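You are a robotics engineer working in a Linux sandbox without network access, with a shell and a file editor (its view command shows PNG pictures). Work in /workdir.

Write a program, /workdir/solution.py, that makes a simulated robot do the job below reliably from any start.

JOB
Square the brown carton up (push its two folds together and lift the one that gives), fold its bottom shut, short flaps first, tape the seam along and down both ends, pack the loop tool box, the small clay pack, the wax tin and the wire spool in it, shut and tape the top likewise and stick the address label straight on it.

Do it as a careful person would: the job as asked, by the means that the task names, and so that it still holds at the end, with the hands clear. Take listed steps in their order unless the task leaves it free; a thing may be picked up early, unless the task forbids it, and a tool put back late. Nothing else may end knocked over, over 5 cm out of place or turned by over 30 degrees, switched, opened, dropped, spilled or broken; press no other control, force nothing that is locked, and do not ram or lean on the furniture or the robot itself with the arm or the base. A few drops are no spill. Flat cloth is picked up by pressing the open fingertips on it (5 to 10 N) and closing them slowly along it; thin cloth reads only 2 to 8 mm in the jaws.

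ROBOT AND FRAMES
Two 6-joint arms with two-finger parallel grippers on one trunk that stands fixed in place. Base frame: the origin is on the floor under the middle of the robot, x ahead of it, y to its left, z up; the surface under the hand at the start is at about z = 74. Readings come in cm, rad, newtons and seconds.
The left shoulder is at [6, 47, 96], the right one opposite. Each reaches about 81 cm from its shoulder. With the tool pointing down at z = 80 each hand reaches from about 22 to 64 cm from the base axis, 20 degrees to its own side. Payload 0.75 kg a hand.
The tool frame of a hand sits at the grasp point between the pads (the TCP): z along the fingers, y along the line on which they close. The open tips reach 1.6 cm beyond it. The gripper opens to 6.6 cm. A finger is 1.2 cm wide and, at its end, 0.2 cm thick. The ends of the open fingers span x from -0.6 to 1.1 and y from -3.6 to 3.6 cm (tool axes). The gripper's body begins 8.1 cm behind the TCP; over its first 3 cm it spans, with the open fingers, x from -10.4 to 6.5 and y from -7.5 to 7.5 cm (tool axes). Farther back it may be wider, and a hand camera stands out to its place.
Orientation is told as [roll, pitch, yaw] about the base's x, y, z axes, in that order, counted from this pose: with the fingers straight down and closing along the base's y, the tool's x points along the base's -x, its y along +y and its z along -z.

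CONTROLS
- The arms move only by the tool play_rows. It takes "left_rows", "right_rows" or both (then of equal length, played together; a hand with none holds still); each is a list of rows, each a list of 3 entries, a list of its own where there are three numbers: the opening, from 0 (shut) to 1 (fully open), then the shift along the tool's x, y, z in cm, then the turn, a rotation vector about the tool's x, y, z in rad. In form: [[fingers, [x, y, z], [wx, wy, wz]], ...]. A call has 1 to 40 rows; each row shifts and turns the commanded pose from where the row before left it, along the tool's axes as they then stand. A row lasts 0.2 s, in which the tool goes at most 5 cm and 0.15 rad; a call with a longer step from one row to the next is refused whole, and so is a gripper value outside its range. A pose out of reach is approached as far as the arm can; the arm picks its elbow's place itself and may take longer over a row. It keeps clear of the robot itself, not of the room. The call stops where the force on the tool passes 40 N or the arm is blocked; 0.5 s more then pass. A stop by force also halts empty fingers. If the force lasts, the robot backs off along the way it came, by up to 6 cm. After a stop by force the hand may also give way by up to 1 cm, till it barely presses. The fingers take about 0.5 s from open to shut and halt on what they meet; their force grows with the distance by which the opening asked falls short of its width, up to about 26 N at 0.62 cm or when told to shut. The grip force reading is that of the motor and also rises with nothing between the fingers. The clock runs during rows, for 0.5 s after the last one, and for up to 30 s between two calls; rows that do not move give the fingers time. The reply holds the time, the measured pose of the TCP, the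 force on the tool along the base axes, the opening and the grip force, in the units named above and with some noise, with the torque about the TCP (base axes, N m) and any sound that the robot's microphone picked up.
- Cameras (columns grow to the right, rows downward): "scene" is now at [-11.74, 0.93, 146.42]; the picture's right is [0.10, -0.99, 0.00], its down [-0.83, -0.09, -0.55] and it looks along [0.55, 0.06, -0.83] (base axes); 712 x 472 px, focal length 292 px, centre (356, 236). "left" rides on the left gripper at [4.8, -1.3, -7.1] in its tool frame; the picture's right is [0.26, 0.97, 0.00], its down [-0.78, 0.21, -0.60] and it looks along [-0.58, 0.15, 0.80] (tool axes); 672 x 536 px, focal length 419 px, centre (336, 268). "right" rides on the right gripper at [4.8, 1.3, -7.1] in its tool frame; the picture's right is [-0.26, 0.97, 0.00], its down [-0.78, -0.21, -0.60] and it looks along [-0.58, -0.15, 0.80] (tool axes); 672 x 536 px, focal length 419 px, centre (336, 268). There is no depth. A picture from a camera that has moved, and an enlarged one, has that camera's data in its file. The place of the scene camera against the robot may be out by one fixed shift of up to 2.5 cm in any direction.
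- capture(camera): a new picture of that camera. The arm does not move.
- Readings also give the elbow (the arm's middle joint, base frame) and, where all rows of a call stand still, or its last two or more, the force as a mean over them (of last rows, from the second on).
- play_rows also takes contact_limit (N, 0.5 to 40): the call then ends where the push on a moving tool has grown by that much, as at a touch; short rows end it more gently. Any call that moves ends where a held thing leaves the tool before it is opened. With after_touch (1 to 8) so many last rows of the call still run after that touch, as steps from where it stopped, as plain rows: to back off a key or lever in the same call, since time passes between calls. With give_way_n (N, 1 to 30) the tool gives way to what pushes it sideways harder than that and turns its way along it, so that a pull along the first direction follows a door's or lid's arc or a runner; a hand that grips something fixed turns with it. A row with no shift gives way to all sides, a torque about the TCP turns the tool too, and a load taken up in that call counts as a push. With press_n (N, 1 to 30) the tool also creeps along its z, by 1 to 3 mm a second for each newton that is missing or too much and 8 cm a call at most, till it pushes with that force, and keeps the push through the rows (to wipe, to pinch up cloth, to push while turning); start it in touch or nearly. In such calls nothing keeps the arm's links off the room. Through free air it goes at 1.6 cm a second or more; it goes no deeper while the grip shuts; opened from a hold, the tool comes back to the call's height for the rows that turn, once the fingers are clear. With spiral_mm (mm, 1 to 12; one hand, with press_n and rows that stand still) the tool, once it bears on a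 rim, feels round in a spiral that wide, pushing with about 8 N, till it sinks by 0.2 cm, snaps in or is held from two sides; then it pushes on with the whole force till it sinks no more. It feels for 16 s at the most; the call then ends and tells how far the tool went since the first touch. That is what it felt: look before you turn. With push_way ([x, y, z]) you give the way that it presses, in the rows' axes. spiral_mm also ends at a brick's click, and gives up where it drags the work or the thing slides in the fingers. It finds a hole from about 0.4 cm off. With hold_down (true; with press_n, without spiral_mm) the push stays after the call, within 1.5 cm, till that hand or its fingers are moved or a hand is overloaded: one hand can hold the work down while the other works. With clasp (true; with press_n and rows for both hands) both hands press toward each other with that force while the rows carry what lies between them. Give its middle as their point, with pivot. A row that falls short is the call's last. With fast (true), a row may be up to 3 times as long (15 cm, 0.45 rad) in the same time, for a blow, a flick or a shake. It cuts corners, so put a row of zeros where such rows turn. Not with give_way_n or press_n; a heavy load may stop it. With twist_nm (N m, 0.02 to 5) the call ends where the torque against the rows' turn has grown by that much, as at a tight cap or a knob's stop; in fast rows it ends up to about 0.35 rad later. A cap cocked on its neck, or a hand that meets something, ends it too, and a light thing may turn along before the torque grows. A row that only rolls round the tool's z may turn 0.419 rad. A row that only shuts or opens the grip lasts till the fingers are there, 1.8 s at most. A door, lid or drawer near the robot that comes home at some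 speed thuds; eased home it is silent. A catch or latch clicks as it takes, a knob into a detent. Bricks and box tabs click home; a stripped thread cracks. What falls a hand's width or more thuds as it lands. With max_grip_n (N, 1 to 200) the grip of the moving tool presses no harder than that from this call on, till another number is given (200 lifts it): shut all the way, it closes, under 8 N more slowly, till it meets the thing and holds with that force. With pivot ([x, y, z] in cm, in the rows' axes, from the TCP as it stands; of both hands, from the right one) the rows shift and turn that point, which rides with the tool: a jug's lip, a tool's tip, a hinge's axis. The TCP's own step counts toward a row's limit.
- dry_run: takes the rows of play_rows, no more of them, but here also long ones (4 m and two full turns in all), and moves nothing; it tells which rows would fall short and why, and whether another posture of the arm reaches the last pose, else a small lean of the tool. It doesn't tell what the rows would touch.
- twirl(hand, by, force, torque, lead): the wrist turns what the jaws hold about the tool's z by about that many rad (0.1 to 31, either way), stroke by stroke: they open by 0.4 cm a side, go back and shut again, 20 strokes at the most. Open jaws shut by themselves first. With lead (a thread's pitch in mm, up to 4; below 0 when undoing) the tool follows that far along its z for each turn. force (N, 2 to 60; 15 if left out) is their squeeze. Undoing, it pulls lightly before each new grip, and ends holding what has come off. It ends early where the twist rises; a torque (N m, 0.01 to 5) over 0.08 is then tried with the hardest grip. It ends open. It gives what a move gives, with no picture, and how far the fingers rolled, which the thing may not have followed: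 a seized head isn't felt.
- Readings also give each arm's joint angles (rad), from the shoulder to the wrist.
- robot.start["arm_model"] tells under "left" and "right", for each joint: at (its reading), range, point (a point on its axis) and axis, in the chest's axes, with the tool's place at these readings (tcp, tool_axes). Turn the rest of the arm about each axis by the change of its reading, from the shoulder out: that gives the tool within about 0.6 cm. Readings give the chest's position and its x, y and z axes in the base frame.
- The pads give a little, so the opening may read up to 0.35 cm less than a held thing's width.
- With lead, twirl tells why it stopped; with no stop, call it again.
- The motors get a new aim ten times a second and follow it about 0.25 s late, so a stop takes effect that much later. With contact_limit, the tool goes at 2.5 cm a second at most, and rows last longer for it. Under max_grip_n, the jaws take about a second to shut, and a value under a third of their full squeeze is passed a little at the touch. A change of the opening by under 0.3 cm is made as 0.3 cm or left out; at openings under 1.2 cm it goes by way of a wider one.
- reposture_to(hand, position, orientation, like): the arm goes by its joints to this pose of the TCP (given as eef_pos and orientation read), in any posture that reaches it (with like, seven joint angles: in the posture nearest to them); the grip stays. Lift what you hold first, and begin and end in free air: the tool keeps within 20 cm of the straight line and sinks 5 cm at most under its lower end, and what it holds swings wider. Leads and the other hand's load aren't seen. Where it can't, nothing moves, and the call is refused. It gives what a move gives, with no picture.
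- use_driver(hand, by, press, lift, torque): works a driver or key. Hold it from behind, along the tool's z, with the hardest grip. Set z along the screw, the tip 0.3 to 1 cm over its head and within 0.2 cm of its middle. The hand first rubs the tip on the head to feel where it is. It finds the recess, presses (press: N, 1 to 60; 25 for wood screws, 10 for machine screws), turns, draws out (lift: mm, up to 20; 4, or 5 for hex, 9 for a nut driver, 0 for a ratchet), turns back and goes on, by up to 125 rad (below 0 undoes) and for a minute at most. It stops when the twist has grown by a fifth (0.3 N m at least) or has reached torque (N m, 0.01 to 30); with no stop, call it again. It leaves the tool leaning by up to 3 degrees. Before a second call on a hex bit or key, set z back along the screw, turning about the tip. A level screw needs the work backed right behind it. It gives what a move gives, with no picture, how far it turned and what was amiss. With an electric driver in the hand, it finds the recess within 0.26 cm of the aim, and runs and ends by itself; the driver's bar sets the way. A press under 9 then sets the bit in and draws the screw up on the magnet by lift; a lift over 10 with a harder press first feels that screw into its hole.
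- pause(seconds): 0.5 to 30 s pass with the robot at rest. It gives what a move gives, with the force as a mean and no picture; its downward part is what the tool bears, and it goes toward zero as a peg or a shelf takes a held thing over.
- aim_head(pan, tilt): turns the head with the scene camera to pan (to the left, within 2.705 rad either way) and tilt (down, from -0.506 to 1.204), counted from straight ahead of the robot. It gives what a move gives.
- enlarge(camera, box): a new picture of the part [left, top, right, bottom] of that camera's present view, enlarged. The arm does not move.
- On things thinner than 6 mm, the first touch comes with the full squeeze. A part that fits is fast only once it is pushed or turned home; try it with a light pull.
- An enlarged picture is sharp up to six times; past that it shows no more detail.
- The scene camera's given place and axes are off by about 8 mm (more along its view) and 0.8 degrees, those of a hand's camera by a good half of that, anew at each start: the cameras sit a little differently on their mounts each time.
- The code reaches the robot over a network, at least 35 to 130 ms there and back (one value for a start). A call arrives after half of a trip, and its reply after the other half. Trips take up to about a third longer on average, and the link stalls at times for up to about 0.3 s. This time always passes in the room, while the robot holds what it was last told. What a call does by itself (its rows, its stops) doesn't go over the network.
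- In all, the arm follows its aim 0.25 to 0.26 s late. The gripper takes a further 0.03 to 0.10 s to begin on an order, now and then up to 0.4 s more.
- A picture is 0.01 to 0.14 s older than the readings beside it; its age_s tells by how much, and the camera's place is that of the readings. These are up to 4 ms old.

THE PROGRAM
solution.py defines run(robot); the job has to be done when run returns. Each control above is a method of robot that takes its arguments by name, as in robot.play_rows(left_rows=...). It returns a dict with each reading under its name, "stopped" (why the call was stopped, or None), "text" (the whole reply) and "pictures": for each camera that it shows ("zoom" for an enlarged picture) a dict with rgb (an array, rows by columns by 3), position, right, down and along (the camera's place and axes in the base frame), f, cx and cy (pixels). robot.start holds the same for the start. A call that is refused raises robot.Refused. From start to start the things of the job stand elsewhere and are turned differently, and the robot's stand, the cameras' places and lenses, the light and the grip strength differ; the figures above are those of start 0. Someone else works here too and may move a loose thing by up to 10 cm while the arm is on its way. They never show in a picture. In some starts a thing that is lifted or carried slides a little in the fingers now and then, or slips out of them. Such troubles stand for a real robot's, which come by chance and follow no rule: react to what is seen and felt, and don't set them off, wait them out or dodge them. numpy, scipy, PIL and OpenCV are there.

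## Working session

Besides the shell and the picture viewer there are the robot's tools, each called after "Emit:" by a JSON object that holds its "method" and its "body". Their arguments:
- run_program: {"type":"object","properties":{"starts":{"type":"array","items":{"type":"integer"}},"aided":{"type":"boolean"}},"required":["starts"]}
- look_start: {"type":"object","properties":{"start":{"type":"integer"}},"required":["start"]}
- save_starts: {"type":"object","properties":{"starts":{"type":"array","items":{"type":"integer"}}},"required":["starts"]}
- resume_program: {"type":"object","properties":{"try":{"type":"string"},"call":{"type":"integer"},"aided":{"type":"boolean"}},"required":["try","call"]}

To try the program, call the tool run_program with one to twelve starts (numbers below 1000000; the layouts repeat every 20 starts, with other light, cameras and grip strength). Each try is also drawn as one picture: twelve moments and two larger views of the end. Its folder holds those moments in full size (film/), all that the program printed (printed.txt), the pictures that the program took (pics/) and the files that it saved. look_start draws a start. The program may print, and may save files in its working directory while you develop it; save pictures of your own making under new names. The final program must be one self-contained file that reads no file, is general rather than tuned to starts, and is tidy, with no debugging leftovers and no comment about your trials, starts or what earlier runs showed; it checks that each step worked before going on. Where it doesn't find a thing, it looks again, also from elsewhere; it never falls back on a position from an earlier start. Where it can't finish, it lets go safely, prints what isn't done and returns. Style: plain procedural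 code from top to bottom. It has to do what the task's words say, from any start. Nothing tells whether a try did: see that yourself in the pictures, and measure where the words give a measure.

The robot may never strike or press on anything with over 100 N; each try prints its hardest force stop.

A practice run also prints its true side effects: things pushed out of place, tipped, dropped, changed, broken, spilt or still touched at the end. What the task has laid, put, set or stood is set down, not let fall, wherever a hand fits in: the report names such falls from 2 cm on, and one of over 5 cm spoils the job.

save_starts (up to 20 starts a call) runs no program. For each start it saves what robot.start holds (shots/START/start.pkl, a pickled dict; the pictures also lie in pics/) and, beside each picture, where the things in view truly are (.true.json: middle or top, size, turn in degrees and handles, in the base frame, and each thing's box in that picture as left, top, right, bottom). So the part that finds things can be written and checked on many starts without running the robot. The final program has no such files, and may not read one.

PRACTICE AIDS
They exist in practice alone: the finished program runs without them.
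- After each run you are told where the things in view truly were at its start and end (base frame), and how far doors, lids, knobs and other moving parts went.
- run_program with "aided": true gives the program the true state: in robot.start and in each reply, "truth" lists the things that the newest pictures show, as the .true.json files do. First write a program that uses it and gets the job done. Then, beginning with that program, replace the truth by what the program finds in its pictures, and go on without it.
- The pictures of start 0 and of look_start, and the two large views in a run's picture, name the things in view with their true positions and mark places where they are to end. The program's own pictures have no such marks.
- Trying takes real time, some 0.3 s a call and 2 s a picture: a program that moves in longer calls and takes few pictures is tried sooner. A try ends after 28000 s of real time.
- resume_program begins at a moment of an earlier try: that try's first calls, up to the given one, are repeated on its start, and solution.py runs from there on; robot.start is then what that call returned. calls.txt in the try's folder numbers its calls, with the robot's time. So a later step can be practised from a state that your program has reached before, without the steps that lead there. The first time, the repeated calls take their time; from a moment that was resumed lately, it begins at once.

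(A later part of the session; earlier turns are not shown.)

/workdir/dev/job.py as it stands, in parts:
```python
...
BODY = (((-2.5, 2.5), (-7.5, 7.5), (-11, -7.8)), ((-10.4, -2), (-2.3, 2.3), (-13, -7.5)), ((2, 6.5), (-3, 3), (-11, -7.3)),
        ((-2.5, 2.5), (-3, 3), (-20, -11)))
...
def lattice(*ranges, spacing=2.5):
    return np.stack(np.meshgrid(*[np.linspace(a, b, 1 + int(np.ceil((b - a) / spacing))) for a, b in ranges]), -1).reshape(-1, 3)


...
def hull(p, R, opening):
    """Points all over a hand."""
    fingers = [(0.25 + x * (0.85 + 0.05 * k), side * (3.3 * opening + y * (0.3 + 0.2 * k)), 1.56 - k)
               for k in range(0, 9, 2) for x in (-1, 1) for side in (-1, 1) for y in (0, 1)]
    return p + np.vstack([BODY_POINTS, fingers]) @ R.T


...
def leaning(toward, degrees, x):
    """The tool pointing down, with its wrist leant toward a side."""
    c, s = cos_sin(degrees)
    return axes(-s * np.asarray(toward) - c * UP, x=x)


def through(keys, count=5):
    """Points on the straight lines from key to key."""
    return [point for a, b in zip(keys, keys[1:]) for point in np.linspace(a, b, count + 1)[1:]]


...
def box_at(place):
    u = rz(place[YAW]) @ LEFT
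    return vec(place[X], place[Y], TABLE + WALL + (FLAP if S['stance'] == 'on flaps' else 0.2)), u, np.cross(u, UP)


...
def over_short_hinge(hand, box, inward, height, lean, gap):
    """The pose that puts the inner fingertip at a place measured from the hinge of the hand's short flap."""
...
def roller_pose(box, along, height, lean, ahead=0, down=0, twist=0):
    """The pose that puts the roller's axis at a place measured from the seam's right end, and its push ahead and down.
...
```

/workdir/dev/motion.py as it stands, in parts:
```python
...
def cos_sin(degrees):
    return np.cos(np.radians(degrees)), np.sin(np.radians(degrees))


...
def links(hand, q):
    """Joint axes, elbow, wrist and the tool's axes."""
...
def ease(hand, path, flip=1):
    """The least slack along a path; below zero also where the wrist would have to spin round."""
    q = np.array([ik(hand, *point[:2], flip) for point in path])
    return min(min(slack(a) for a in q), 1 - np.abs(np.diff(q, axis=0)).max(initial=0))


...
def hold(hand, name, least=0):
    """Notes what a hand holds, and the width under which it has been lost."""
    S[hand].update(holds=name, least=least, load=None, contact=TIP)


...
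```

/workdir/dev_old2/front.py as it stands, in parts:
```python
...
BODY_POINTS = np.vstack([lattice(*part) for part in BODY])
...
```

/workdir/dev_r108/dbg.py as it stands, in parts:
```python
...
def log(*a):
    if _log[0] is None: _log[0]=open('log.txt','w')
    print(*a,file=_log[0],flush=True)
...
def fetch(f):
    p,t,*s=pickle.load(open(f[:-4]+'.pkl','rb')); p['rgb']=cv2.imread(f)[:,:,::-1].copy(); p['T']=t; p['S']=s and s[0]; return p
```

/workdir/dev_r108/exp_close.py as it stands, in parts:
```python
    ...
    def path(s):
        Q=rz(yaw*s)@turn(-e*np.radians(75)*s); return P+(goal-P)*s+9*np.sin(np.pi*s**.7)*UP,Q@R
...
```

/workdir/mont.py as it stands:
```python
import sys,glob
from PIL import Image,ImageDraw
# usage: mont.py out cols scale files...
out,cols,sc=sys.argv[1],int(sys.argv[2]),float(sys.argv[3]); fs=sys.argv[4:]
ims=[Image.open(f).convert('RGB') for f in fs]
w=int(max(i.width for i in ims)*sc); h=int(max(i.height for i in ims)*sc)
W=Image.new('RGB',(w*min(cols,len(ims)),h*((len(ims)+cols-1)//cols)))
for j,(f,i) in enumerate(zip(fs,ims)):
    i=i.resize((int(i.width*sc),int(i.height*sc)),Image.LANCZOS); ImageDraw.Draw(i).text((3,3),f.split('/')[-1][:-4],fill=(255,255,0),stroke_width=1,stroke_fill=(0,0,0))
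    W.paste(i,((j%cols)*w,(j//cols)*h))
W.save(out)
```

```bash
cd /workdir && cat > /tmp/hs.py <<'E'
import sys,glob,re; sys.path.insert(0,'/workdir/dev')
from dbg import *
from back import *
S.update(roller=ROLLER)
def segd(P,a,b):
    t=np.clip((P-a)@(b-a)/((b-a)@(b-a)),0,1); return np.linalg.norm(P-a-t[:,None]*(b-a),axis=1)
def gunpts(box,lean):
    wall=SEAM+1.25; keys=through([(12,1.25,7),(SEAM-.5,1.25,7),(SEAM+1.5,1.6,36),(wall+.9,.3,47),(wall+.7,-1.5,lean-3),(wall+.5,-2,lean),(wall,-5.2,lean),(wall+.3,-5.2,32)],4)
    H=[];B=[]
    for k in keys:
        p,R=roller_pose(box,*k)[:2]; R=R@SLANT.T
        H+=[p+R@vec(x,0,0) for x in(0,3,6,9.5)]
        B+=[p+R@(ROLL+vec(5.3*c,5.3*s,2.7)) for c,s in map(cos_sin,range(0,360,30))]+[p+R@(ROLLER+vec(2*c,2*s,2.2)) for c,s in map(cos_sin,range(0,360,60))]+[p+R@vec(x,0,1.5) for x in(0,3,6,9.5)]
    return np.array(H),np.array(B)
def best_lean(box): return max([52]+[l for l in range(53,63) if ease('right',[roller_pose(box,SEAM+1.75,-5.2,l)])>0.07])
def ev(box,G,a,b,az,lean,roll=0):
    c,u,w=box; cs=cos_sin(az); side=cs[0]*w+cs[1]*u
    p,R=at(c+b*w+a*u+0.6*UP,leaning(side,lean,side)@rz(roll))
    q=ik('left',p,R); _,e,wr,_=links('left',q); Hh=hull(p,R,.25)
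    return min(segd(G[0],e,wr).min(),segd(G[0],e,SHOULDER['left']).min()),ease('left',[(p,R),(p+8*UP+3*u,R)]),np.linalg.norm(Hh[:,None]-G[1][None],axis=2).min(),(Hh[:len(BODY_POINTS),2]-c[2]).min()
if __name__=='__main__':
  for d in sorted(glob.glob('/workdir/runs/112*')):
    t=open(d+'/log.txt').read()
    for m in re.finditer(r'carton \[([^]]*)\][^\n]*\n((?:(?!carton \[).)*?tape \[24.4 (?:(?!carton \[).)*)',t,re.S):
        st_=np.array(m[1].split(),float); S['stance']='on bottom' if 'done 13' in t[:m.start()] else 'on flaps'
        box=box_at(st_); l=best_lean(box)
        print(d[-2:],S['stance'],st_[:3],l,np.round(ev(box,gunpts(box,l),7.5,5.5,45,58),2),'LEANT' if 'leant' in m[2] else '', 'q5',ik('right',*roller_pose(box,SEAM+1.25,-5.2,l,0,0,-28)[:2]).round(2))
E
python3 /tmp/hs.py
```

```text
30 on flaps [ 34.2 -10.5   8.8] 62 [ 3.02  0.38  2.29 -0.01] LEANT q5 [ 1.48  1.05  0.78 -1.64  1.18 -2.88]
30 on flaps [ 34.8 -10.8  11.2] 62 [ 4.02  0.4   2.29 -0.01] LEANT q5 [ 1.48  0.98  0.91 -1.68  1.15 -2.8 ]
30 on bottom [ 33.7 -10.6  11.2] 57 [ 5.79  0.32  2.29 -0.01]  q5 [ 1.49  1.06  0.99 -1.75  1.19 -2.55]
31 on flaps [ 36.  -10.5  10.8] 62 [ 3.29  0.36  2.29 -0.01] LEANT q5 [ 1.46  1.01  0.85 -1.67  1.13 -2.83]
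31 on flaps [ 36.8 -10.9  11. ] 62 [ 3.01  0.32  2.29 -0.01] LEANT q5 [ 1.44  0.99  0.89 -1.69  1.12 -2.81]
31 on flaps [ 37.1 -11.3  13.2] 62 [ 4.13  0.34  2.29 -0.01] LEANT q5 [ 1.45  0.93  1.01 -1.73  1.09 -2.74]
32 on flaps [ 32.8 -10.2   8.4] 61 [ 3.49  0.42  2.29 -0.01]  q5 [ 1.5   1.05  0.76 -1.63  1.21 -2.87]
32 on flaps [ 33.6 -10.3  10.2] 62 [ 4.05  0.43  2.29 -0.01]  q5 [ 1.5   1.02  0.83 -1.65  1.18 -2.85]
32 on flaps [ 33.7 -10.5  10.6] 62 [ 4.22  0.43  2.29 -0.01]  q5 [ 1.5   1.    0.86 -1.66  1.17 -2.83]
32 on bottom [ 33.6 -10.2  12.9] 58 [ 6.56  0.36  2.29 -0.01]  q5 [ 1.51  1.05  1.   -1.76  1.17 -2.55]
33 on flaps [ 33.4 -10.6  10.2] 62 [ 4.16  0.43  2.29 -0.01]  q5 [ 1.5   1.01  0.86 -1.66  1.18 -2.83]
35 on flaps [ 34.2 -10.6  10.2] 62 [ 3.76  0.4   2.29 -0.01]  q5 [ 1.48  1.01  0.85 -1.66  1.17 -2.83]
35 on bottom [ 34.1 -10.5  11.6] 57 [ 5.8   0.32  2.29 -0.01]  q5 [ 1.49  1.05  0.99 -1.76  1.18 -2.54]
36 on flaps [ 33.9 -10.3  11.8] 62 [ 4.74  0.45  2.29 -0.01]  q5 [ 1.5   0.99  0.89 -1.68  1.16 -2.81]
36 on bottom [ 33.3 -10.6  11. ] 57 [ 5.85  0.33  2.29 -0.01]  q5 [ 1.5   1.06  0.98 -1.75  1.2  -2.55]
38 on flaps [ 33.5 -10.3  12.3] 62 [ 5.13  0.47  2.29 -0.01]  q5 [ 1.51  0.98  0.92 -1.68  1.16 -2.8 ]
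38 on flaps [ 33.7 -10.6  11.6] 62 [ 4.75  0.44  2.29 -0.01]  q5 [ 1.5   0.98  0.92 -1.68  1.16 -2.8 ]
38 on flaps [ 33.5 -10.5  12.1] 62 [ 5.08  0.46  2.29 -0.01]  q5 [ 1.51  0.97  0.93 -1.68  1.16 -2.79]
39 on flaps [ 33.5 -10.4  10.6] 62 [ 4.31  0.44  2.29 -0.01]  q5 [ 1.5   1.01  0.85 -1.66  1.17 -2.83]
39 on flaps [ 33.6 -10.6  10.6] 62 [ 4.27  0.43  2.29 -0.01]  q5 [ 1.5   1.    0.87 -1.66  1.17 -2.82]
39 on flaps [ 33.7 -10.8  10.6] 62 [ 4.23  0.42  2.29 -0.01]  q5 [ 1.5   0.99  0.89 -1.67  1.17 -2.81]
44 on flaps [ 33.7 -10.7  10.6] 62 [ 4.23  0.42  2.29 -0.01]  q5 [ 1.5   0.99  0.88 -1.67  1.17 -2.82]
44 on bottom [ 33.1 -10.7   9.7] 55 [ 5.41  0.31  2.29 -0.01]  q5 [ 1.49  1.05  0.98 -1.74  1.21 -2.52]
48 on flaps [ 33.4 -10.6  10.8] 62 [ 4.48  0.44  2.29 -0.01] LEANT q5 [ 1.5   0.99  0.88 -1.67  1.18 -2.82]
```

```bash
cd /workdir && cat > /tmp/hs2.py <<'E'
import sys; sys.path.insert(0,'/tmp')
from hs import *
cases=[]
for st,pl in(('on flaps',(33,-10,8.5)),('on flaps',(37.5,-10.2,8.5)),('on flaps',(37.5,-11.3,14)),('on bottom',(37.5,-11.3,8.5)),('on bottom',(33,-10,9))):
    S['stance']=st; box=box_at(vec(*pl)); cases.append((box,gunpts(box,best_lean(box))))
R=[]
for a,b,az,lean,roll in product((7.5,9),(5.5,6.5),(35,45,55,65,75),(25,35,45,58,68),(0,30,-30,60,-60,90,180)):
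    r=np.array([ev(box,G,a,b,az,lean,roll) for box,G in cases]).min(0)
    if r[1]>0.05 and r[2]>1.5 and r[3]>-0.1: R.append((r,(a,b,az,lean,roll)))
for r,k in sorted(R,key=lambda x:-x[0][0])[:22]: print(k,r.round(2))
print(np.array([ev(box,G,7.5,5.5,45,58) for box,G in cases]).round(2))
E
python3 /tmp/hs2.py
```

```text
(9, 6.5, 55, 58, 0) [ 3.1   0.27  1.99 -0.01]
(9, 6.5, 45, 58, 0) [ 2.55  0.13  3.28 -0.01]
(9, 5.5, 45, 58, 0) [ 2.35  0.17  2.29 -0.01]
(7.5, 6.5, 55, 58, 0) [ 2.27  0.23  2.27 -0.01]
(7.5, 6.5, 45, 58, 0) [ 1.91  0.05  3.24 -0.01]
(7.5, 5.5, 45, 58, 0) [ 1.42  0.1   2.29 -0.01]
(9, 6.5, 45, 45, 0) [1.17 0.18 2.3  2.45]
(9, 6.5, 45, 45, -30) [1.14 0.17 2.32 1.98]
(9, 6.5, 45, 45, -60) [1.14 0.17 2.35 1.83]
(7.5, 6.5, 55, 45, -30) [0.91 0.26 1.55 1.98]
(9, 6.5, 45, 35, 180) [0.4  0.14 1.84 1.91]
(7.5, 6.5, 45, 45, 0) [0.2  0.08 2.06 2.45]
(7.5, 6.5, 45, 45, -30) [0.09 0.06 2.36 1.98]
[[ 3.46  0.42  2.29 -0.01]
 [ 1.42  0.24  2.29 -0.01]
 [ 4.37  0.35  2.29 -0.01]
 [ 2.94  0.1   2.29 -0.01]
 [ 5.13  0.31  2.29 -0.01]]
```

```bash
cd /workdir && cat > /tmp/hs3.py <<'E'
import sys; sys.path.insert(0,'/tmp')
from hs import *
for st in('on flaps','on bottom'):
  S['stance']=st
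  for x,y in((33.5,-10.4),(37,-10.4),(37,-13),(37,-8)):
    for hold in((9,6.5,55,58),(9.5,6.5,55,68),(9.5,6.5,50,75)):
        out=[]
        for yaw in(9,12,15):
            box=box_at(vec(x,y,yaw)); r=[ev(box,gunpts(box,l),*hold) for l in(50,56,62)]
            out.append(f'{yaw}: '+' '.join(f'{a[0]:.1f}' for a in r)+f' e{r[0][1]:.2f} L{best_lean(box)}')
        print(st[3:],x,y,hold[2:],' | '.join(out),np.round(r[2][2:],1))
E
python3 /tmp/hs3.py
```

```text
flaps 33.5 -10.4 (55, 58) 9: 5.6 5.0 4.7 e0.54 L62 | 12: 6.7 6.2 5.9 e0.59 L62 | 15: 7.8 7.3 7.1 e0.63 L62 [ 2.1 -0. ]
flaps 33.5 -10.4 (55, 68) 9: 6.9 5.8 5.4 e0.51 L62 | 12: 7.9 7.0 6.7 e0.55 L62 | 15: 8.9 8.2 7.9 e0.60 L62 [ 2.8 -1.9]
flaps 33.5 -10.4 (50, 75) 9: 7.7 6.2 5.6 e0.41 L62 | 12: 8.6 7.4 7.0 e0.46 L62 | 15: 9.6 8.7 8.4 e0.51 L62 [ 3.3 -3.1]
flaps 37 -10.4 (55, 58) 9: 4.9 3.8 3.4 e0.44 L61 | 12: 5.8 5.1 4.7 e0.49 L62 | 15: 6.9 6.3 6.0 e0.54 L62 [ 2.1 -0. ]
flaps 37 -10.4 (55, 68) 9: 6.5 4.8 4.1 e0.41 L61 | 12: 7.3 5.9 5.5 e0.47 L62 | 15: 8.2 7.2 6.8 e0.52 L62 [ 2.8 -1.9]
flaps 37 -10.4 (50, 75) 9: 7.3 5.5 4.2 e0.30 L61 | 12: 8.2 6.5 5.7 e0.37 L62 | 15: 9.1 7.6 7.1 e0.42 L62 [ 3.3 -3.1]
flaps 37 -13 (55, 58) 9: 5.6 4.2 3.7 e0.37 L62 | 12: 6.5 5.4 5.1 e0.43 L62 | 15: 7.5 6.7 6.3 e0.49 L62 [ 2.1 -0. ]
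flaps 37 -13 (55, 68) 9: 7.2 5.5 4.6 e0.35 L62 | 12: 8.1 6.5 5.9 e0.42 L62 | 15: 9.0 7.7 7.2 e0.47 L62 [ 2.8 -1.9]
flaps 37 -13 (50, 75) 9: 8.3 6.5 4.9 e0.24 L62 | 12: 9.1 7.4 6.2 e0.31 L62 | 15: 10.0 8.4 7.6 e0.38 L62 [ 3.3 -3.1]
flaps 37 -8 (55, 58) 9: 4.2 3.4 3.2 e0.49 L52 | 12: 5.3 4.7 4.4 e0.54 L56 | 15: 6.4 5.9 5.6 e0.59 L62 [ 2.1 -0. ]
flaps 37 -8 (55, 68) 9: 5.7 4.3 3.9 e0.45 L52 | 12: 6.5 5.5 5.1 e0.51 L56 | 15: 7.5 6.7 6.3 e0.56 L62 [ 2.8 -1.9]
flaps 37 -8 (50, 75) 9: 6.5 4.6 3.8 e0.35 L52 | 12: 7.4 5.8 5.2 e0.41 L56 | 15: 8.3 7.1 6.7 e0.46 L62 [ 3.3 -3.1]
bottom 33.5 -10.4 (55, 58) 9: 6.0 5.9 5.8 e0.41 L53 | 12: 7.1 7.1 7.0 e0.45 L58 | 15: 8.2 8.2 8.2 e0.49 L62 [ 2.1 -0. ]
bottom 33.5 -10.4 (55, 68) 9: 7.3 6.8 6.5 e0.36 L53 | 12: 8.3 8.0 7.8 e0.40 L58 | 15: 9.3 9.1 9.0 e0.44 L62 [ 2.8 -1.9]
bottom 33.5 -10.4 (50, 75) 9: 7.7 7.0 6.7 e0.26 L53 | 12: 8.9 8.4 8.1 e0.31 L58 | 15: 10.1 9.7 9.4 e0.35 L62 [ 3.3 -3.1]
bottom 37 -10.4 (55, 58) 9: 5.3 4.7 4.6 e0.32 L52 | 12: 6.3 6.0 5.8 e0.37 L56 | 15: 7.3 7.1 7.0 e0.42 L61 [ 2.1 -0. ]
bottom 37 -10.4 (55, 68) 9: 6.3 5.6 5.2 e0.27 L52 | 12: 7.4 6.8 6.5 e0.32 L56 | 15: 8.5 8.0 7.8 e0.37 L61 [ 2.8 -1.9]
bottom 37 -10.4 (50, 75) 9: 7.0 5.6 5.1 e0.16 L52 | 12: 7.9 7.0 6.6 e0.22 L56 | 15: 9.0 8.4 8.1 e0.27 L61 [ 3.3 -3.1]
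bottom 37 -13 (55, 58) 9: 5.6 5.0 4.7 e0.26 L61 | 12: 6.8 6.3 6.0 e0.32 L62 | 15: 7.9 7.5 7.3 e0.37 L62 [ 2.1 -0. ]
bottom 37 -13 (55, 68) 9: 6.9 5.8 5.4 e0.22 L61 | 12: 7.9 7.1 6.8 e0.28 L62 | 15: 8.9 8.4 8.1 e0.33 L62 [ 2.8 -1.9]
bottom 37 -13 (50, 75) 9: 7.9 6.2 5.4 e0.10 L61 | 12: 8.7 7.4 6.9 e0.17 L62 | 15: 9.7 8.8 8.4 e0.23 L62 [ 3.3 -3.1]
bottom 37 -8 (55, 58) 9: 4.7 4.5 4.3 e0.36 L52 | 12: 5.7 5.6 5.5 e0.41 L52 | 15: 6.8 6.8 6.8 e0.46 L53 [ 2.1 -0. ]
bottom 37 -8 (55, 68) 9: 5.8 5.3 4.9 e0.31 L52 | 12: 7.0 6.5 6.2 e0.36 L52 | 15: 8.0 7.7 7.5 e0.41 L53 [ 2.8 -1.9]
bottom 37 -8 (50, 75) 9: 6.2 5.3 4.8 e0.20 L52 | 12: 7.3 6.7 6.4 e0.26 L52 | 15: 8.6 8.0 7.8 e0.31 L53 [ 3.3 -3.1]
```

```bash
cd /workdir && cat dev/mock.py; awk '/== done 13/{f=1} f{print}' runs/112_start33/log.txt | sed 's/  */ /g; s/array//g' | cut -c1-170 | head -40
```

```text
"""logic check: ideal robot, stubbed vision"""
import sys,pickle,dis,builtins; sys.path.insert(0,'/workdir/dev')
import motion,vision,job,front,back
from back import *
from layouts import things
MODS=(motion,vision,job,front,back)
def undefined():
    for m in MODS:
        def walk(c):
            for i in dis.get_instructions(c):
                if i.opname in('LOAD_GLOBAL',) and not hasattr(m,i.argval) and not hasattr(builtins,i.argval): print('UNDEFINED',m.__name__,c.co_name,i.argval)
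            for k in c.co_consts:
                if hasattr(k,'co_code'): walk(k)
        walk(compile(open(m.__file__).read(),m.__file__,'exec'))
def why(q):
    o={f'lo{i}':q[i]-Q_LOW[i] for i in range(6)}|{f'hi{i}':Q_HIGH[i]-q[i] for i in range(6)}|{'reach':q[2]-.45,'sing':abs(q[4])-.15,'bent':2-q[4]}
    k=min(o,key=o.get); return o[k],k
class Rb:
    class Refused(Exception): pass
    def __init__(s,k):
        s.start=pickle.load(open(f'/workdir/shots/{k}/start.pkl','rb')); s.n=0; s.rows=0
    def rep(s):
        r=dict(stopped=None,text='heard: rip'); s.n+=1
        for h in HANDS:
            if 'q' not in S[h]: return s.start
            q=S[h]['q']; p,R=fk(h,q); held=S[h]['holds']
            r.update({h+'_eef_pos':p,h+'_orientation':Rot.from_matrix(R@DOWN.T).as_euler('xyz'),h+'_joint angles':np.insert(q,2,0),h+'_width':{'flap':.3,'tape gun':2.2,'label':0}.get(held,3.5 if held else S[h]['grip']*6.6)})
        return r
    def play_rows(s,**k): s.rows+=len(k.get('left_rows',k.get('right_rows'))); return s.rep()
    def reposture_to(s,hand,like,**k):
        if 'q' in S[hand]: S[hand]['q']=np.delete(like,2)
        return s.rep() if all('q' in S.get(h,{}) for h in HANDS) else s.start
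    def pause(s,**k): return s.rep()
W={}
def setall(**k):
    for m in MODS:
        for n,f in k.items(): setattr(m,n,f)
cmd=motion.command
def command(h,q):
    s=why(q)
    if np.abs(q-S[h]['q']).max()>1: s=min(s,(-1,'spin'))
    fr=sys._getframe(2)
    while fr.f_code.co_name in('move','shift','swing','approach','withdraw','settle','grip','press','roll_on','both','steer'): fr=fr.f_back
    key=(fr.f_code.co_name,h); W[key]=min(W.get(key,(9,'')),s); return cmd(h,q)
def sim(k):
    T=things(k); N={'loop tool box':'loop tool box','clay pack':'small clay pack','wire spool':'wire spool','wax tin':'wax tin'}
    ox,oy=np.array(T.get('lid',T.get('shellac tub'))['centre'][:2])-[46,52.5]
    c=T['brown carton inside']; e=rz(c['yaw']); flat=vec(*(np.array(c['top'][:2])+4.2*e[:2,1]+7.5*e[:2,0]),c['yaw'])
    def cal(r): S['scene']={}; park(r,*HANDS); return flat
    def fi(shot,name,*a):
        if name not in S['things']: t=T.get(N[name],dict(centre=[64+ox,35+oy],yaw=0)); S['things'][name]=(*t['centre'][:2],t['yaw'],*ITEMS[name][0])
        return True
    def fl(*a):
        t=T['address label']; p=vec(*t['centre'][:2],t['yaw']%180-90); S['things'].update(label=(*p,*LABEL),feeder=(*beyond(p,2),*FEEDER)); return True
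    def fg(*a):
        p=S['gun']=vec(39.6+ox,-40.6+oy,10); S['things'].update({n:(*beyond(p,*o),*s) for n,(o,s,_) in GUN.items()}); return True
    def ft(*a): S['things']['tub']=(46+ox,52.5+oy,0,*TUB)
    def fc(shot,g,stance,free):
        g=g.copy(); f=sys._getframe(2).f_code.co_name if sys._getframe(1).f_code.co_name=='<genexpr>' else sys._getframe(1).f_code.co_name
        if f in('wall_angle','<genexpr>','max'): return g,1-abs(g[3]+15)/200,1
        if f=='find_stance': return g,float(stance==['on flaps','lying','on bottom'][S['attempt']]),1
        return g,1,1
    wa=front.__dict__.setdefault('wa0',front.wall_angle)
    def wang(r): wa(r); S['flat']=S['goal']; S['carton'][3]=0; S['carton'][:3]=beyond(S['goal'],-7.5)+vec(0,0,90); return [0,70,86][S['attempt']]
    setall(spot_label=lambda s,c,r,h:(vec(*c[:2],101) if h<8 or 'skew' in S else None),calibrate=cal,find_item=fi,find_label=fl,find_gun=fg,find_tub=ft,fit_carton=fc,take=lambda *a:{},close_up=lambda *a:{},table_edge=lambda s:26+ox,
           find_flat=lambda r,g:flat if S.setdefault('ff',[]).append(1) or len(S['ff'])==1 else S['goal'],covered=lambda *a:(1,1),item_colour=lambda *a:0,shows_tape=lambda *a:True,command=command,wall_angle=wang)
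    W.clear(); r=Rb(k); run(r); print(k,'calls',r.n,'rows',r.rows,'skew',S.get('skew'),' '.join(f'{a}/{h[0]}:{v[1]}{v[0]:.2f}' for (a,h),v in W.items() if v[0]<.08))
if __name__=='__main__':
    undefined()
    for k in eval(sys.argv[1]): sim(k)
== done 13 pack the wax tin tries 1 call 542 t 1076.4
[545] carton [ 33.2 -7.3 13.2 2.1 -19. -28.5 -0.5 -1. ] 0.59 0.82 rt0
 [555] STOP stopped in row 10 (right hand): the force on the tool passed its limit at 42 N (the readings are from after the stop); the commanded pose is now the m
[555] MISHAP stopped in row 10 (right hand): the force on the tool passed its limit at 42 N (the readings are from after the stop); the commanded pose is now the measured
[555] at l tip [23.3 -5.1 88.4] e [-0.1 -0.1 0.4] er [-0. 0. 1.] F [-1. 1. -1.] w 0.24 q [ 1.4 0.4 1.7 -0.6 0.6 0.3]
[555] at r tip [ 30.8 -17.6 81.8] e [0.1 0.5 1.7] er [ 1. 0. -2.] F [-5. -5. 11.] w 5.8 q [0.7 0.3 2.1 0.3 0.7 0.3]
where nip_short_flap:183 < fold_short_flaps:196
[575] carton [ 33. -7. 14.3 2.4 -17. -29. -0.5 53.5] 0.59 0.80 
 [582] STOP stopped in row 10 (right hand): the force on the tool passed its limit at 49 N (the readings are from after the stop); the commanded pose is now the m
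[582] MISHAP stopped in row 10 (right hand): the force on the tool passed its limit at 49 N (the readings are from after the stop); the commanded pose is now the measured
[582] at l tip [23.4 -5. 88.1] e [ 0.2 -0.2 -0. ] er [-0. -0. 0.] F [-2. 5. 4.] w 0.24 q [ 1.4 0.4 1.7 -0.5 0.6 0.3]
[582] at r tip [ 30.4 -16.8 84.4] e [ 0. -0. 2.7] er [ 2. -0. -0.] F [ 0. -1. 2.] w 6.59 q [0.8 0.2 2. 0.3 0.8 0.3]
where nip_short_flap:183 < fold_short_flaps:196
[602] carton [ 33.1 -7.2 14.5 2.4 -16. -28.5 -1. 56. ] 0.59 0.80 
 [610] STOP stopped in row 10 (right hand): the force on the tool passed its limit at 44 N (the readings are from after the stop); the commanded pose is now the m
[610] MISHAP stopped in row 10 (right hand): the force on the tool passed its limit at 44 N (the readings are from after the stop); the commanded pose is now the measured
[610] at l tip [23.6 -5.3 88.3] e [ 0.2 -0.3 0.2] er [-0. 0. 0.] F [1. 2. 4.] w 0.24 q [ 1.3 0.4 1.6 -0.5 0.6 0.3]
[610] at r tip [ 31. -17.8 81.7] e [0.2 0.2 1.6] er [ 1. 0. -3.] F [-4. -5. 13.] w 4.59 q [0.7 0.3 2.1 0.3 0.7 0.3]
where nip_short_flap:183 < fold_short_flaps:196
== FAILED 14 fold the top's short flaps tries 3 call 627 t 1234.0
```

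```bash
cd /workdir && cat > /tmp/pk4.py <<'E'
import sys,glob; sys.path.insert(0,'/workdir/dev')
from dbg import *
from back import *
N={'loop tool box':'loop tool box','clay pack':'small clay pack','wire spool':'wire spool','wax tin':'wax tin'}
for d in sorted(glob.glob('/workdir/runs/112*')):
    fs=sorted(glob.glob(d+'/s/*packed.png'))
    if len(fs)<4: continue
    shot=fetch(fs[3]); S.update(shot['S']); T_=shot['T']; k=T_.get('brown carton inside'); c,u,w=box_at(S['carton'])
    kc=vec(*k['top']); print(d[-2:],'est-true',(c-kc)[:2].round(1),'yaw',S['carton'][2].round(1),k['yaw'],*[f"{n[:4]} {(np.array([u,w,UP])@(vec(*T_[N[n]]['centre'])-vec(*kc[:2],TABLE))).round(1)}" for n in N if N[n] in T_])
E
python3 /tmp/pk4.py; python3 mont.py v/a.png 3 0.75 $(ls runs/112_start33/o/*packed.jpg | tail -1) runs/112_start33/o/0545_carton.jpg runs/112_start33/o/0575_carton.jpg
```

```text
30 est-true [-0.3  0. ] yaw 13.6 -77.0 loop [1.4 3.5 1.9] clay [-0.4 -3.1  2.4] wire [-0.4  4.1  4.9] wax  [ 0.1 -2.9  5.2]
32 est-true [0.2 0.1] yaw 6.4 -84.0 loop [-0.3  3.3  2. ] clay [ 0.  -3.   2.4] wire [0.3 3.8 4.9] wax  [ 0.2 -3.3  5.3]
33 est-true [0.2 0.2] yaw 12.8 -78.0 loop [-0.6  3.   1.9] clay [-0.3 -3.1  2.3] wire [-0.3  3.6  4.8] wax  [ 0.  -3.3  5.2]
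35 est-true [1.4 0. ] yaw 12.6 -77.0 loop [-0.   3.9  2.2] clay [ 0.1 -2.9  2.6] wire [0.1 4.6 5.1] wax  [ 0.1 -2.7  5.5]
36 est-true [ 0.4 -0.7] yaw 15.2 -74.0 loop [0.1 3.3 1.9] clay [ 0.1 -3.2  2.3] wire [-0.5  4.2  4.8] wax  [-0.3 -3.1  5.2]
44 est-true [ 0.2 -0.2] yaw 9.8 -80.0 loop [-0.1  3.4  1.9] clay [ 0.  -2.9  2.3] wire [-0.1  4.6  4.8] wax  [ 0.3 -3.2  5.2]
```

View /workdir/v/a.png

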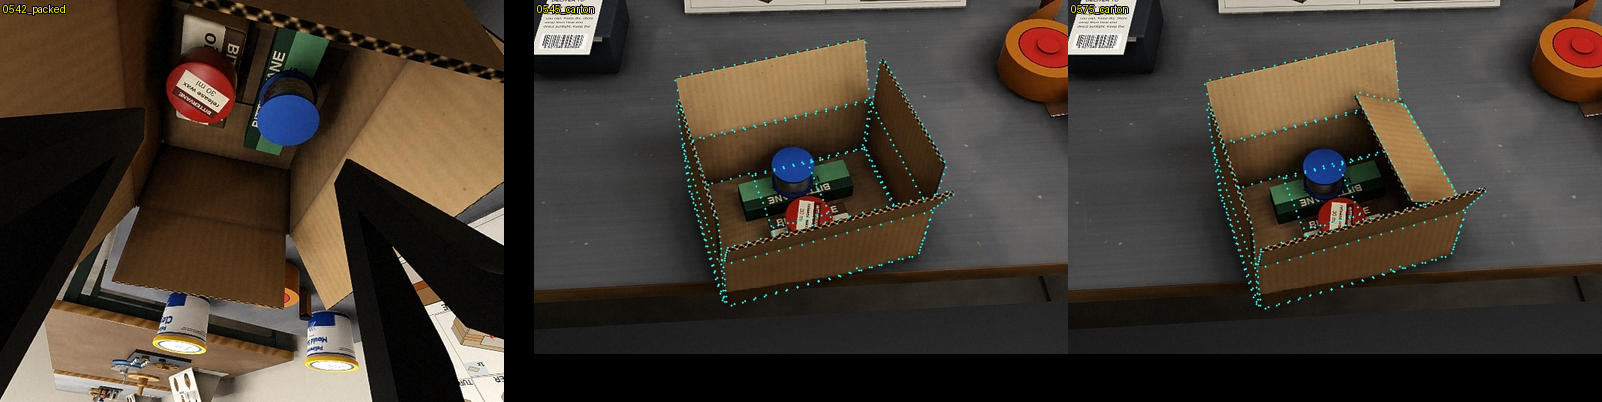

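```bash
cd /workdir && cat > /tmp/np.py <<'E'
import sys; sys.path.insert(0,'/workdir/dev')
from dbg import *
from back import *
import job
S['stance']='on bottom'; box=box_at(vec(33,-7,12)); c,u,w=box
BP=np.vstack([lattice(*part,spacing=.5) for part in BODY])
keys = [(-2.4, 5.8, 25, 6.6), (0, 5.9, 25, 6.6), (3.5, 5, 25, 6.6), (5.4, 2.9, 18, 6.6), (5.5, -0.9, 14, 6.6),(4.7, -2.1, 14, 5.8), (3.2, -2.8, 14, 4.2), (1.3, -2.8, 14, 1.35)]
for hand in HANDS:
 for lean in(14,20,25):
  for ang in(-17,-28,-38):
    out=[]
    for k in keys[3:]:
        p,R,_=over_short_hinge(hand,box,k[0],k[1],max(k[2],lean),k[3]); P=p+BP@R.T; d=[]
        for s in(-1,1):
            cs=cos_sin(ang); F=np.array([c+s*7.65*w+a*u+r*(cs[0]*UP-s*cs[1]*w) for a in np.linspace(-10.8,10.8,44) for r in np.linspace(3,7.62,10)])
            d.append(np.linalg.norm(P[:,None]-F[None],axis=2).min())
        out.append('%.1f/%.1f'%tuple(d))
    print(hand,lean,ang,*out)
E
python3 /tmp/np.py; grep -h "carton \[" runs/112_start*/log.txt | grep "150\. *\]" | cut -c1-120
```

```text
left 14 -17 2.9/7.4 0.0/6.3 0.1/6.0 0.2/5.9 0.1/6.0
left 14 -28 3.5/8.7 0.3/7.1 0.2/6.6 0.1/6.5 0.2/6.7
left 14 -38 4.2/9.7 0.7/7.6 0.1/7.1 0.2/7.0 0.2/7.2
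left 20 -17 2.8/7.3 0.1/6.2 0.2/5.9 0.2/5.9 0.6/6.1
left 20 -28 3.4/8.7 0.2/6.9 0.1/6.5 0.1/6.5 0.6/6.7
left 20 -38 4.0/9.6 0.4/7.4 0.1/7.0 0.3/7.0 0.6/7.2
left 25 -17 2.6/7.2 0.1/6.1 0.2/5.9 0.8/5.9 1.4/6.1
left 25 -28 3.1/8.5 0.1/6.8 0.1/6.5 0.8/6.5 1.4/6.8
left 25 -38 3.8/9.4 0.3/7.3 0.2/7.0 0.8/7.0 1.4/7.3
right 14 -17 2.7/5.2 0.2/3.9 0.1/3.6 0.1/3.5 0.2/3.6
right 14 -28 3.3/6.6 0.2/4.9 0.1/4.4 0.0/4.3 0.1/4.5
right 14 -38 4.1/7.8 1.2/5.7 0.6/5.1 0.5/4.9 0.7/5.2
right 20 -17 2.6/5.1 0.1/3.8 0.0/3.5 0.2/3.5 0.2/3.7
right 20 -28 3.2/6.5 0.1/4.7 0.1/4.3 0.0/4.2 0.1/4.6
right 20 -38 4.0/7.7 1.0/5.4 0.5/4.9 0.4/4.8 0.8/5.2
right 25 -17 2.4/5.0 0.0/3.7 0.1/3.5 0.1/3.5 0.7/3.8
right 25 -28 2.9/6.4 0.1/4.6 0.1/4.2 0.3/4.2 0.7/4.7
right 25 -38 3.7/7.5 0.9/5.2 0.4/4.8 0.4/4.8 1.0/5.3
[209] carton [ 34.3 -10.2  11.6   1.3 -11.2 -11.2  -2.  150. ] 0.55 0.99 rb166 rt0 fb-12 ft1 bb-11 bt1 lw90
[623] carton [ 34.4  -6.9  11.3   0.8 -17.5 -21.5  -1.5 150. ] 0.57 0.80 rt165 rb90 bt-18 bb90 fb90 ft-18 lb90
[272] carton [ 37.  -10.2  10.2  -0.4 -11.2 -11.2  -1.  150. ] 0.52 0.98 rb150 fb-12 rt0 ft0 bb-11 bt1 lw88
[220] carton [ 34.1 -10.2  11.    0.8 -11.2 -11.2  -2.5 150. ] 0.56 0.98 rb168 rt0 fb-12 ft2 bb-11 bt1 lw90
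[774] carton [ 32.5  -7.8   6.2   0.6 -22.  -46.5  -1.  150. ] 0.55 0.79 rt167 rb90 bb90 bt-22 fb90 ft-42 lb90
[172] carton [ 33.8  -9.6  11.4   0.8 -11.2 -11.2  -0.5 150. ] 0.54 0.97 rb158 fb-12 rt0 ft0 bb-11 bt1 lw90
[206] carton [ 34.8 -10.3   8.9   3.8 -11.2 -11.2  -2.  150. ] 0.57 0.98 rb167 rt0 fb-12 ft1 bb-12 bt1 lw90
[545] carton [ 33.7  -7.4  11.9   1.3 -21.  -24.5  -2.  150. ] 0.57 0.78 rt160 rb90 bt-21 bb90 fb90 ft-22 lb90
[224] carton [ 34.1 -10.3  13.6  -0.4 -11.2 -11.2   0.5 150. ] 0.49 0.98 rb165 rt0 fb-11 ft0 bb-11 bt1 lw88
[557] carton [ 33.6  -6.5  16.    2.1 -20.5 -23.    0.5 150. ] 0.58 0.78 rt151 rb90 bt-20 bb90 fb90 ft-22 lb90
[212] carton [ 33.8 -10.6  12.1   0.2 -11.2 -11.2  -1.5 150. ] 0.56 0.98 rb166 rt0 fb-10 ft1 bb-11 bt1 lw88
[410] carton [ 33.6 -10.4  14.   -1.5 -11.2 -11.2  -1.  150. ] 0.58 0.98 rb160 rt0 fb-11 ft1 bb-11 bt1 lw88
[248] carton [ 33.4 -10.1  12.7  -1.3 -11.2 -11.2  -3.  150. ] 0.58 0.97 rb155 fb-12 rt0 ft0 bb-10 bt0 lw88
[587] carton [ 32.5  -7.1  13.    1.5 -20.  -28.5  -3.5 150. ] 0.52 0.77 rt145 rb90 bt-19 bb90 fb90 ft-26 lb90
[217] carton [ 33.9 -10.4  11.    1.5 -11.2 -11.2  -2.  150. ] 0.54 0.98 rb168 rt0 fb-12 ft1 bb-12 bt1 lw90
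```

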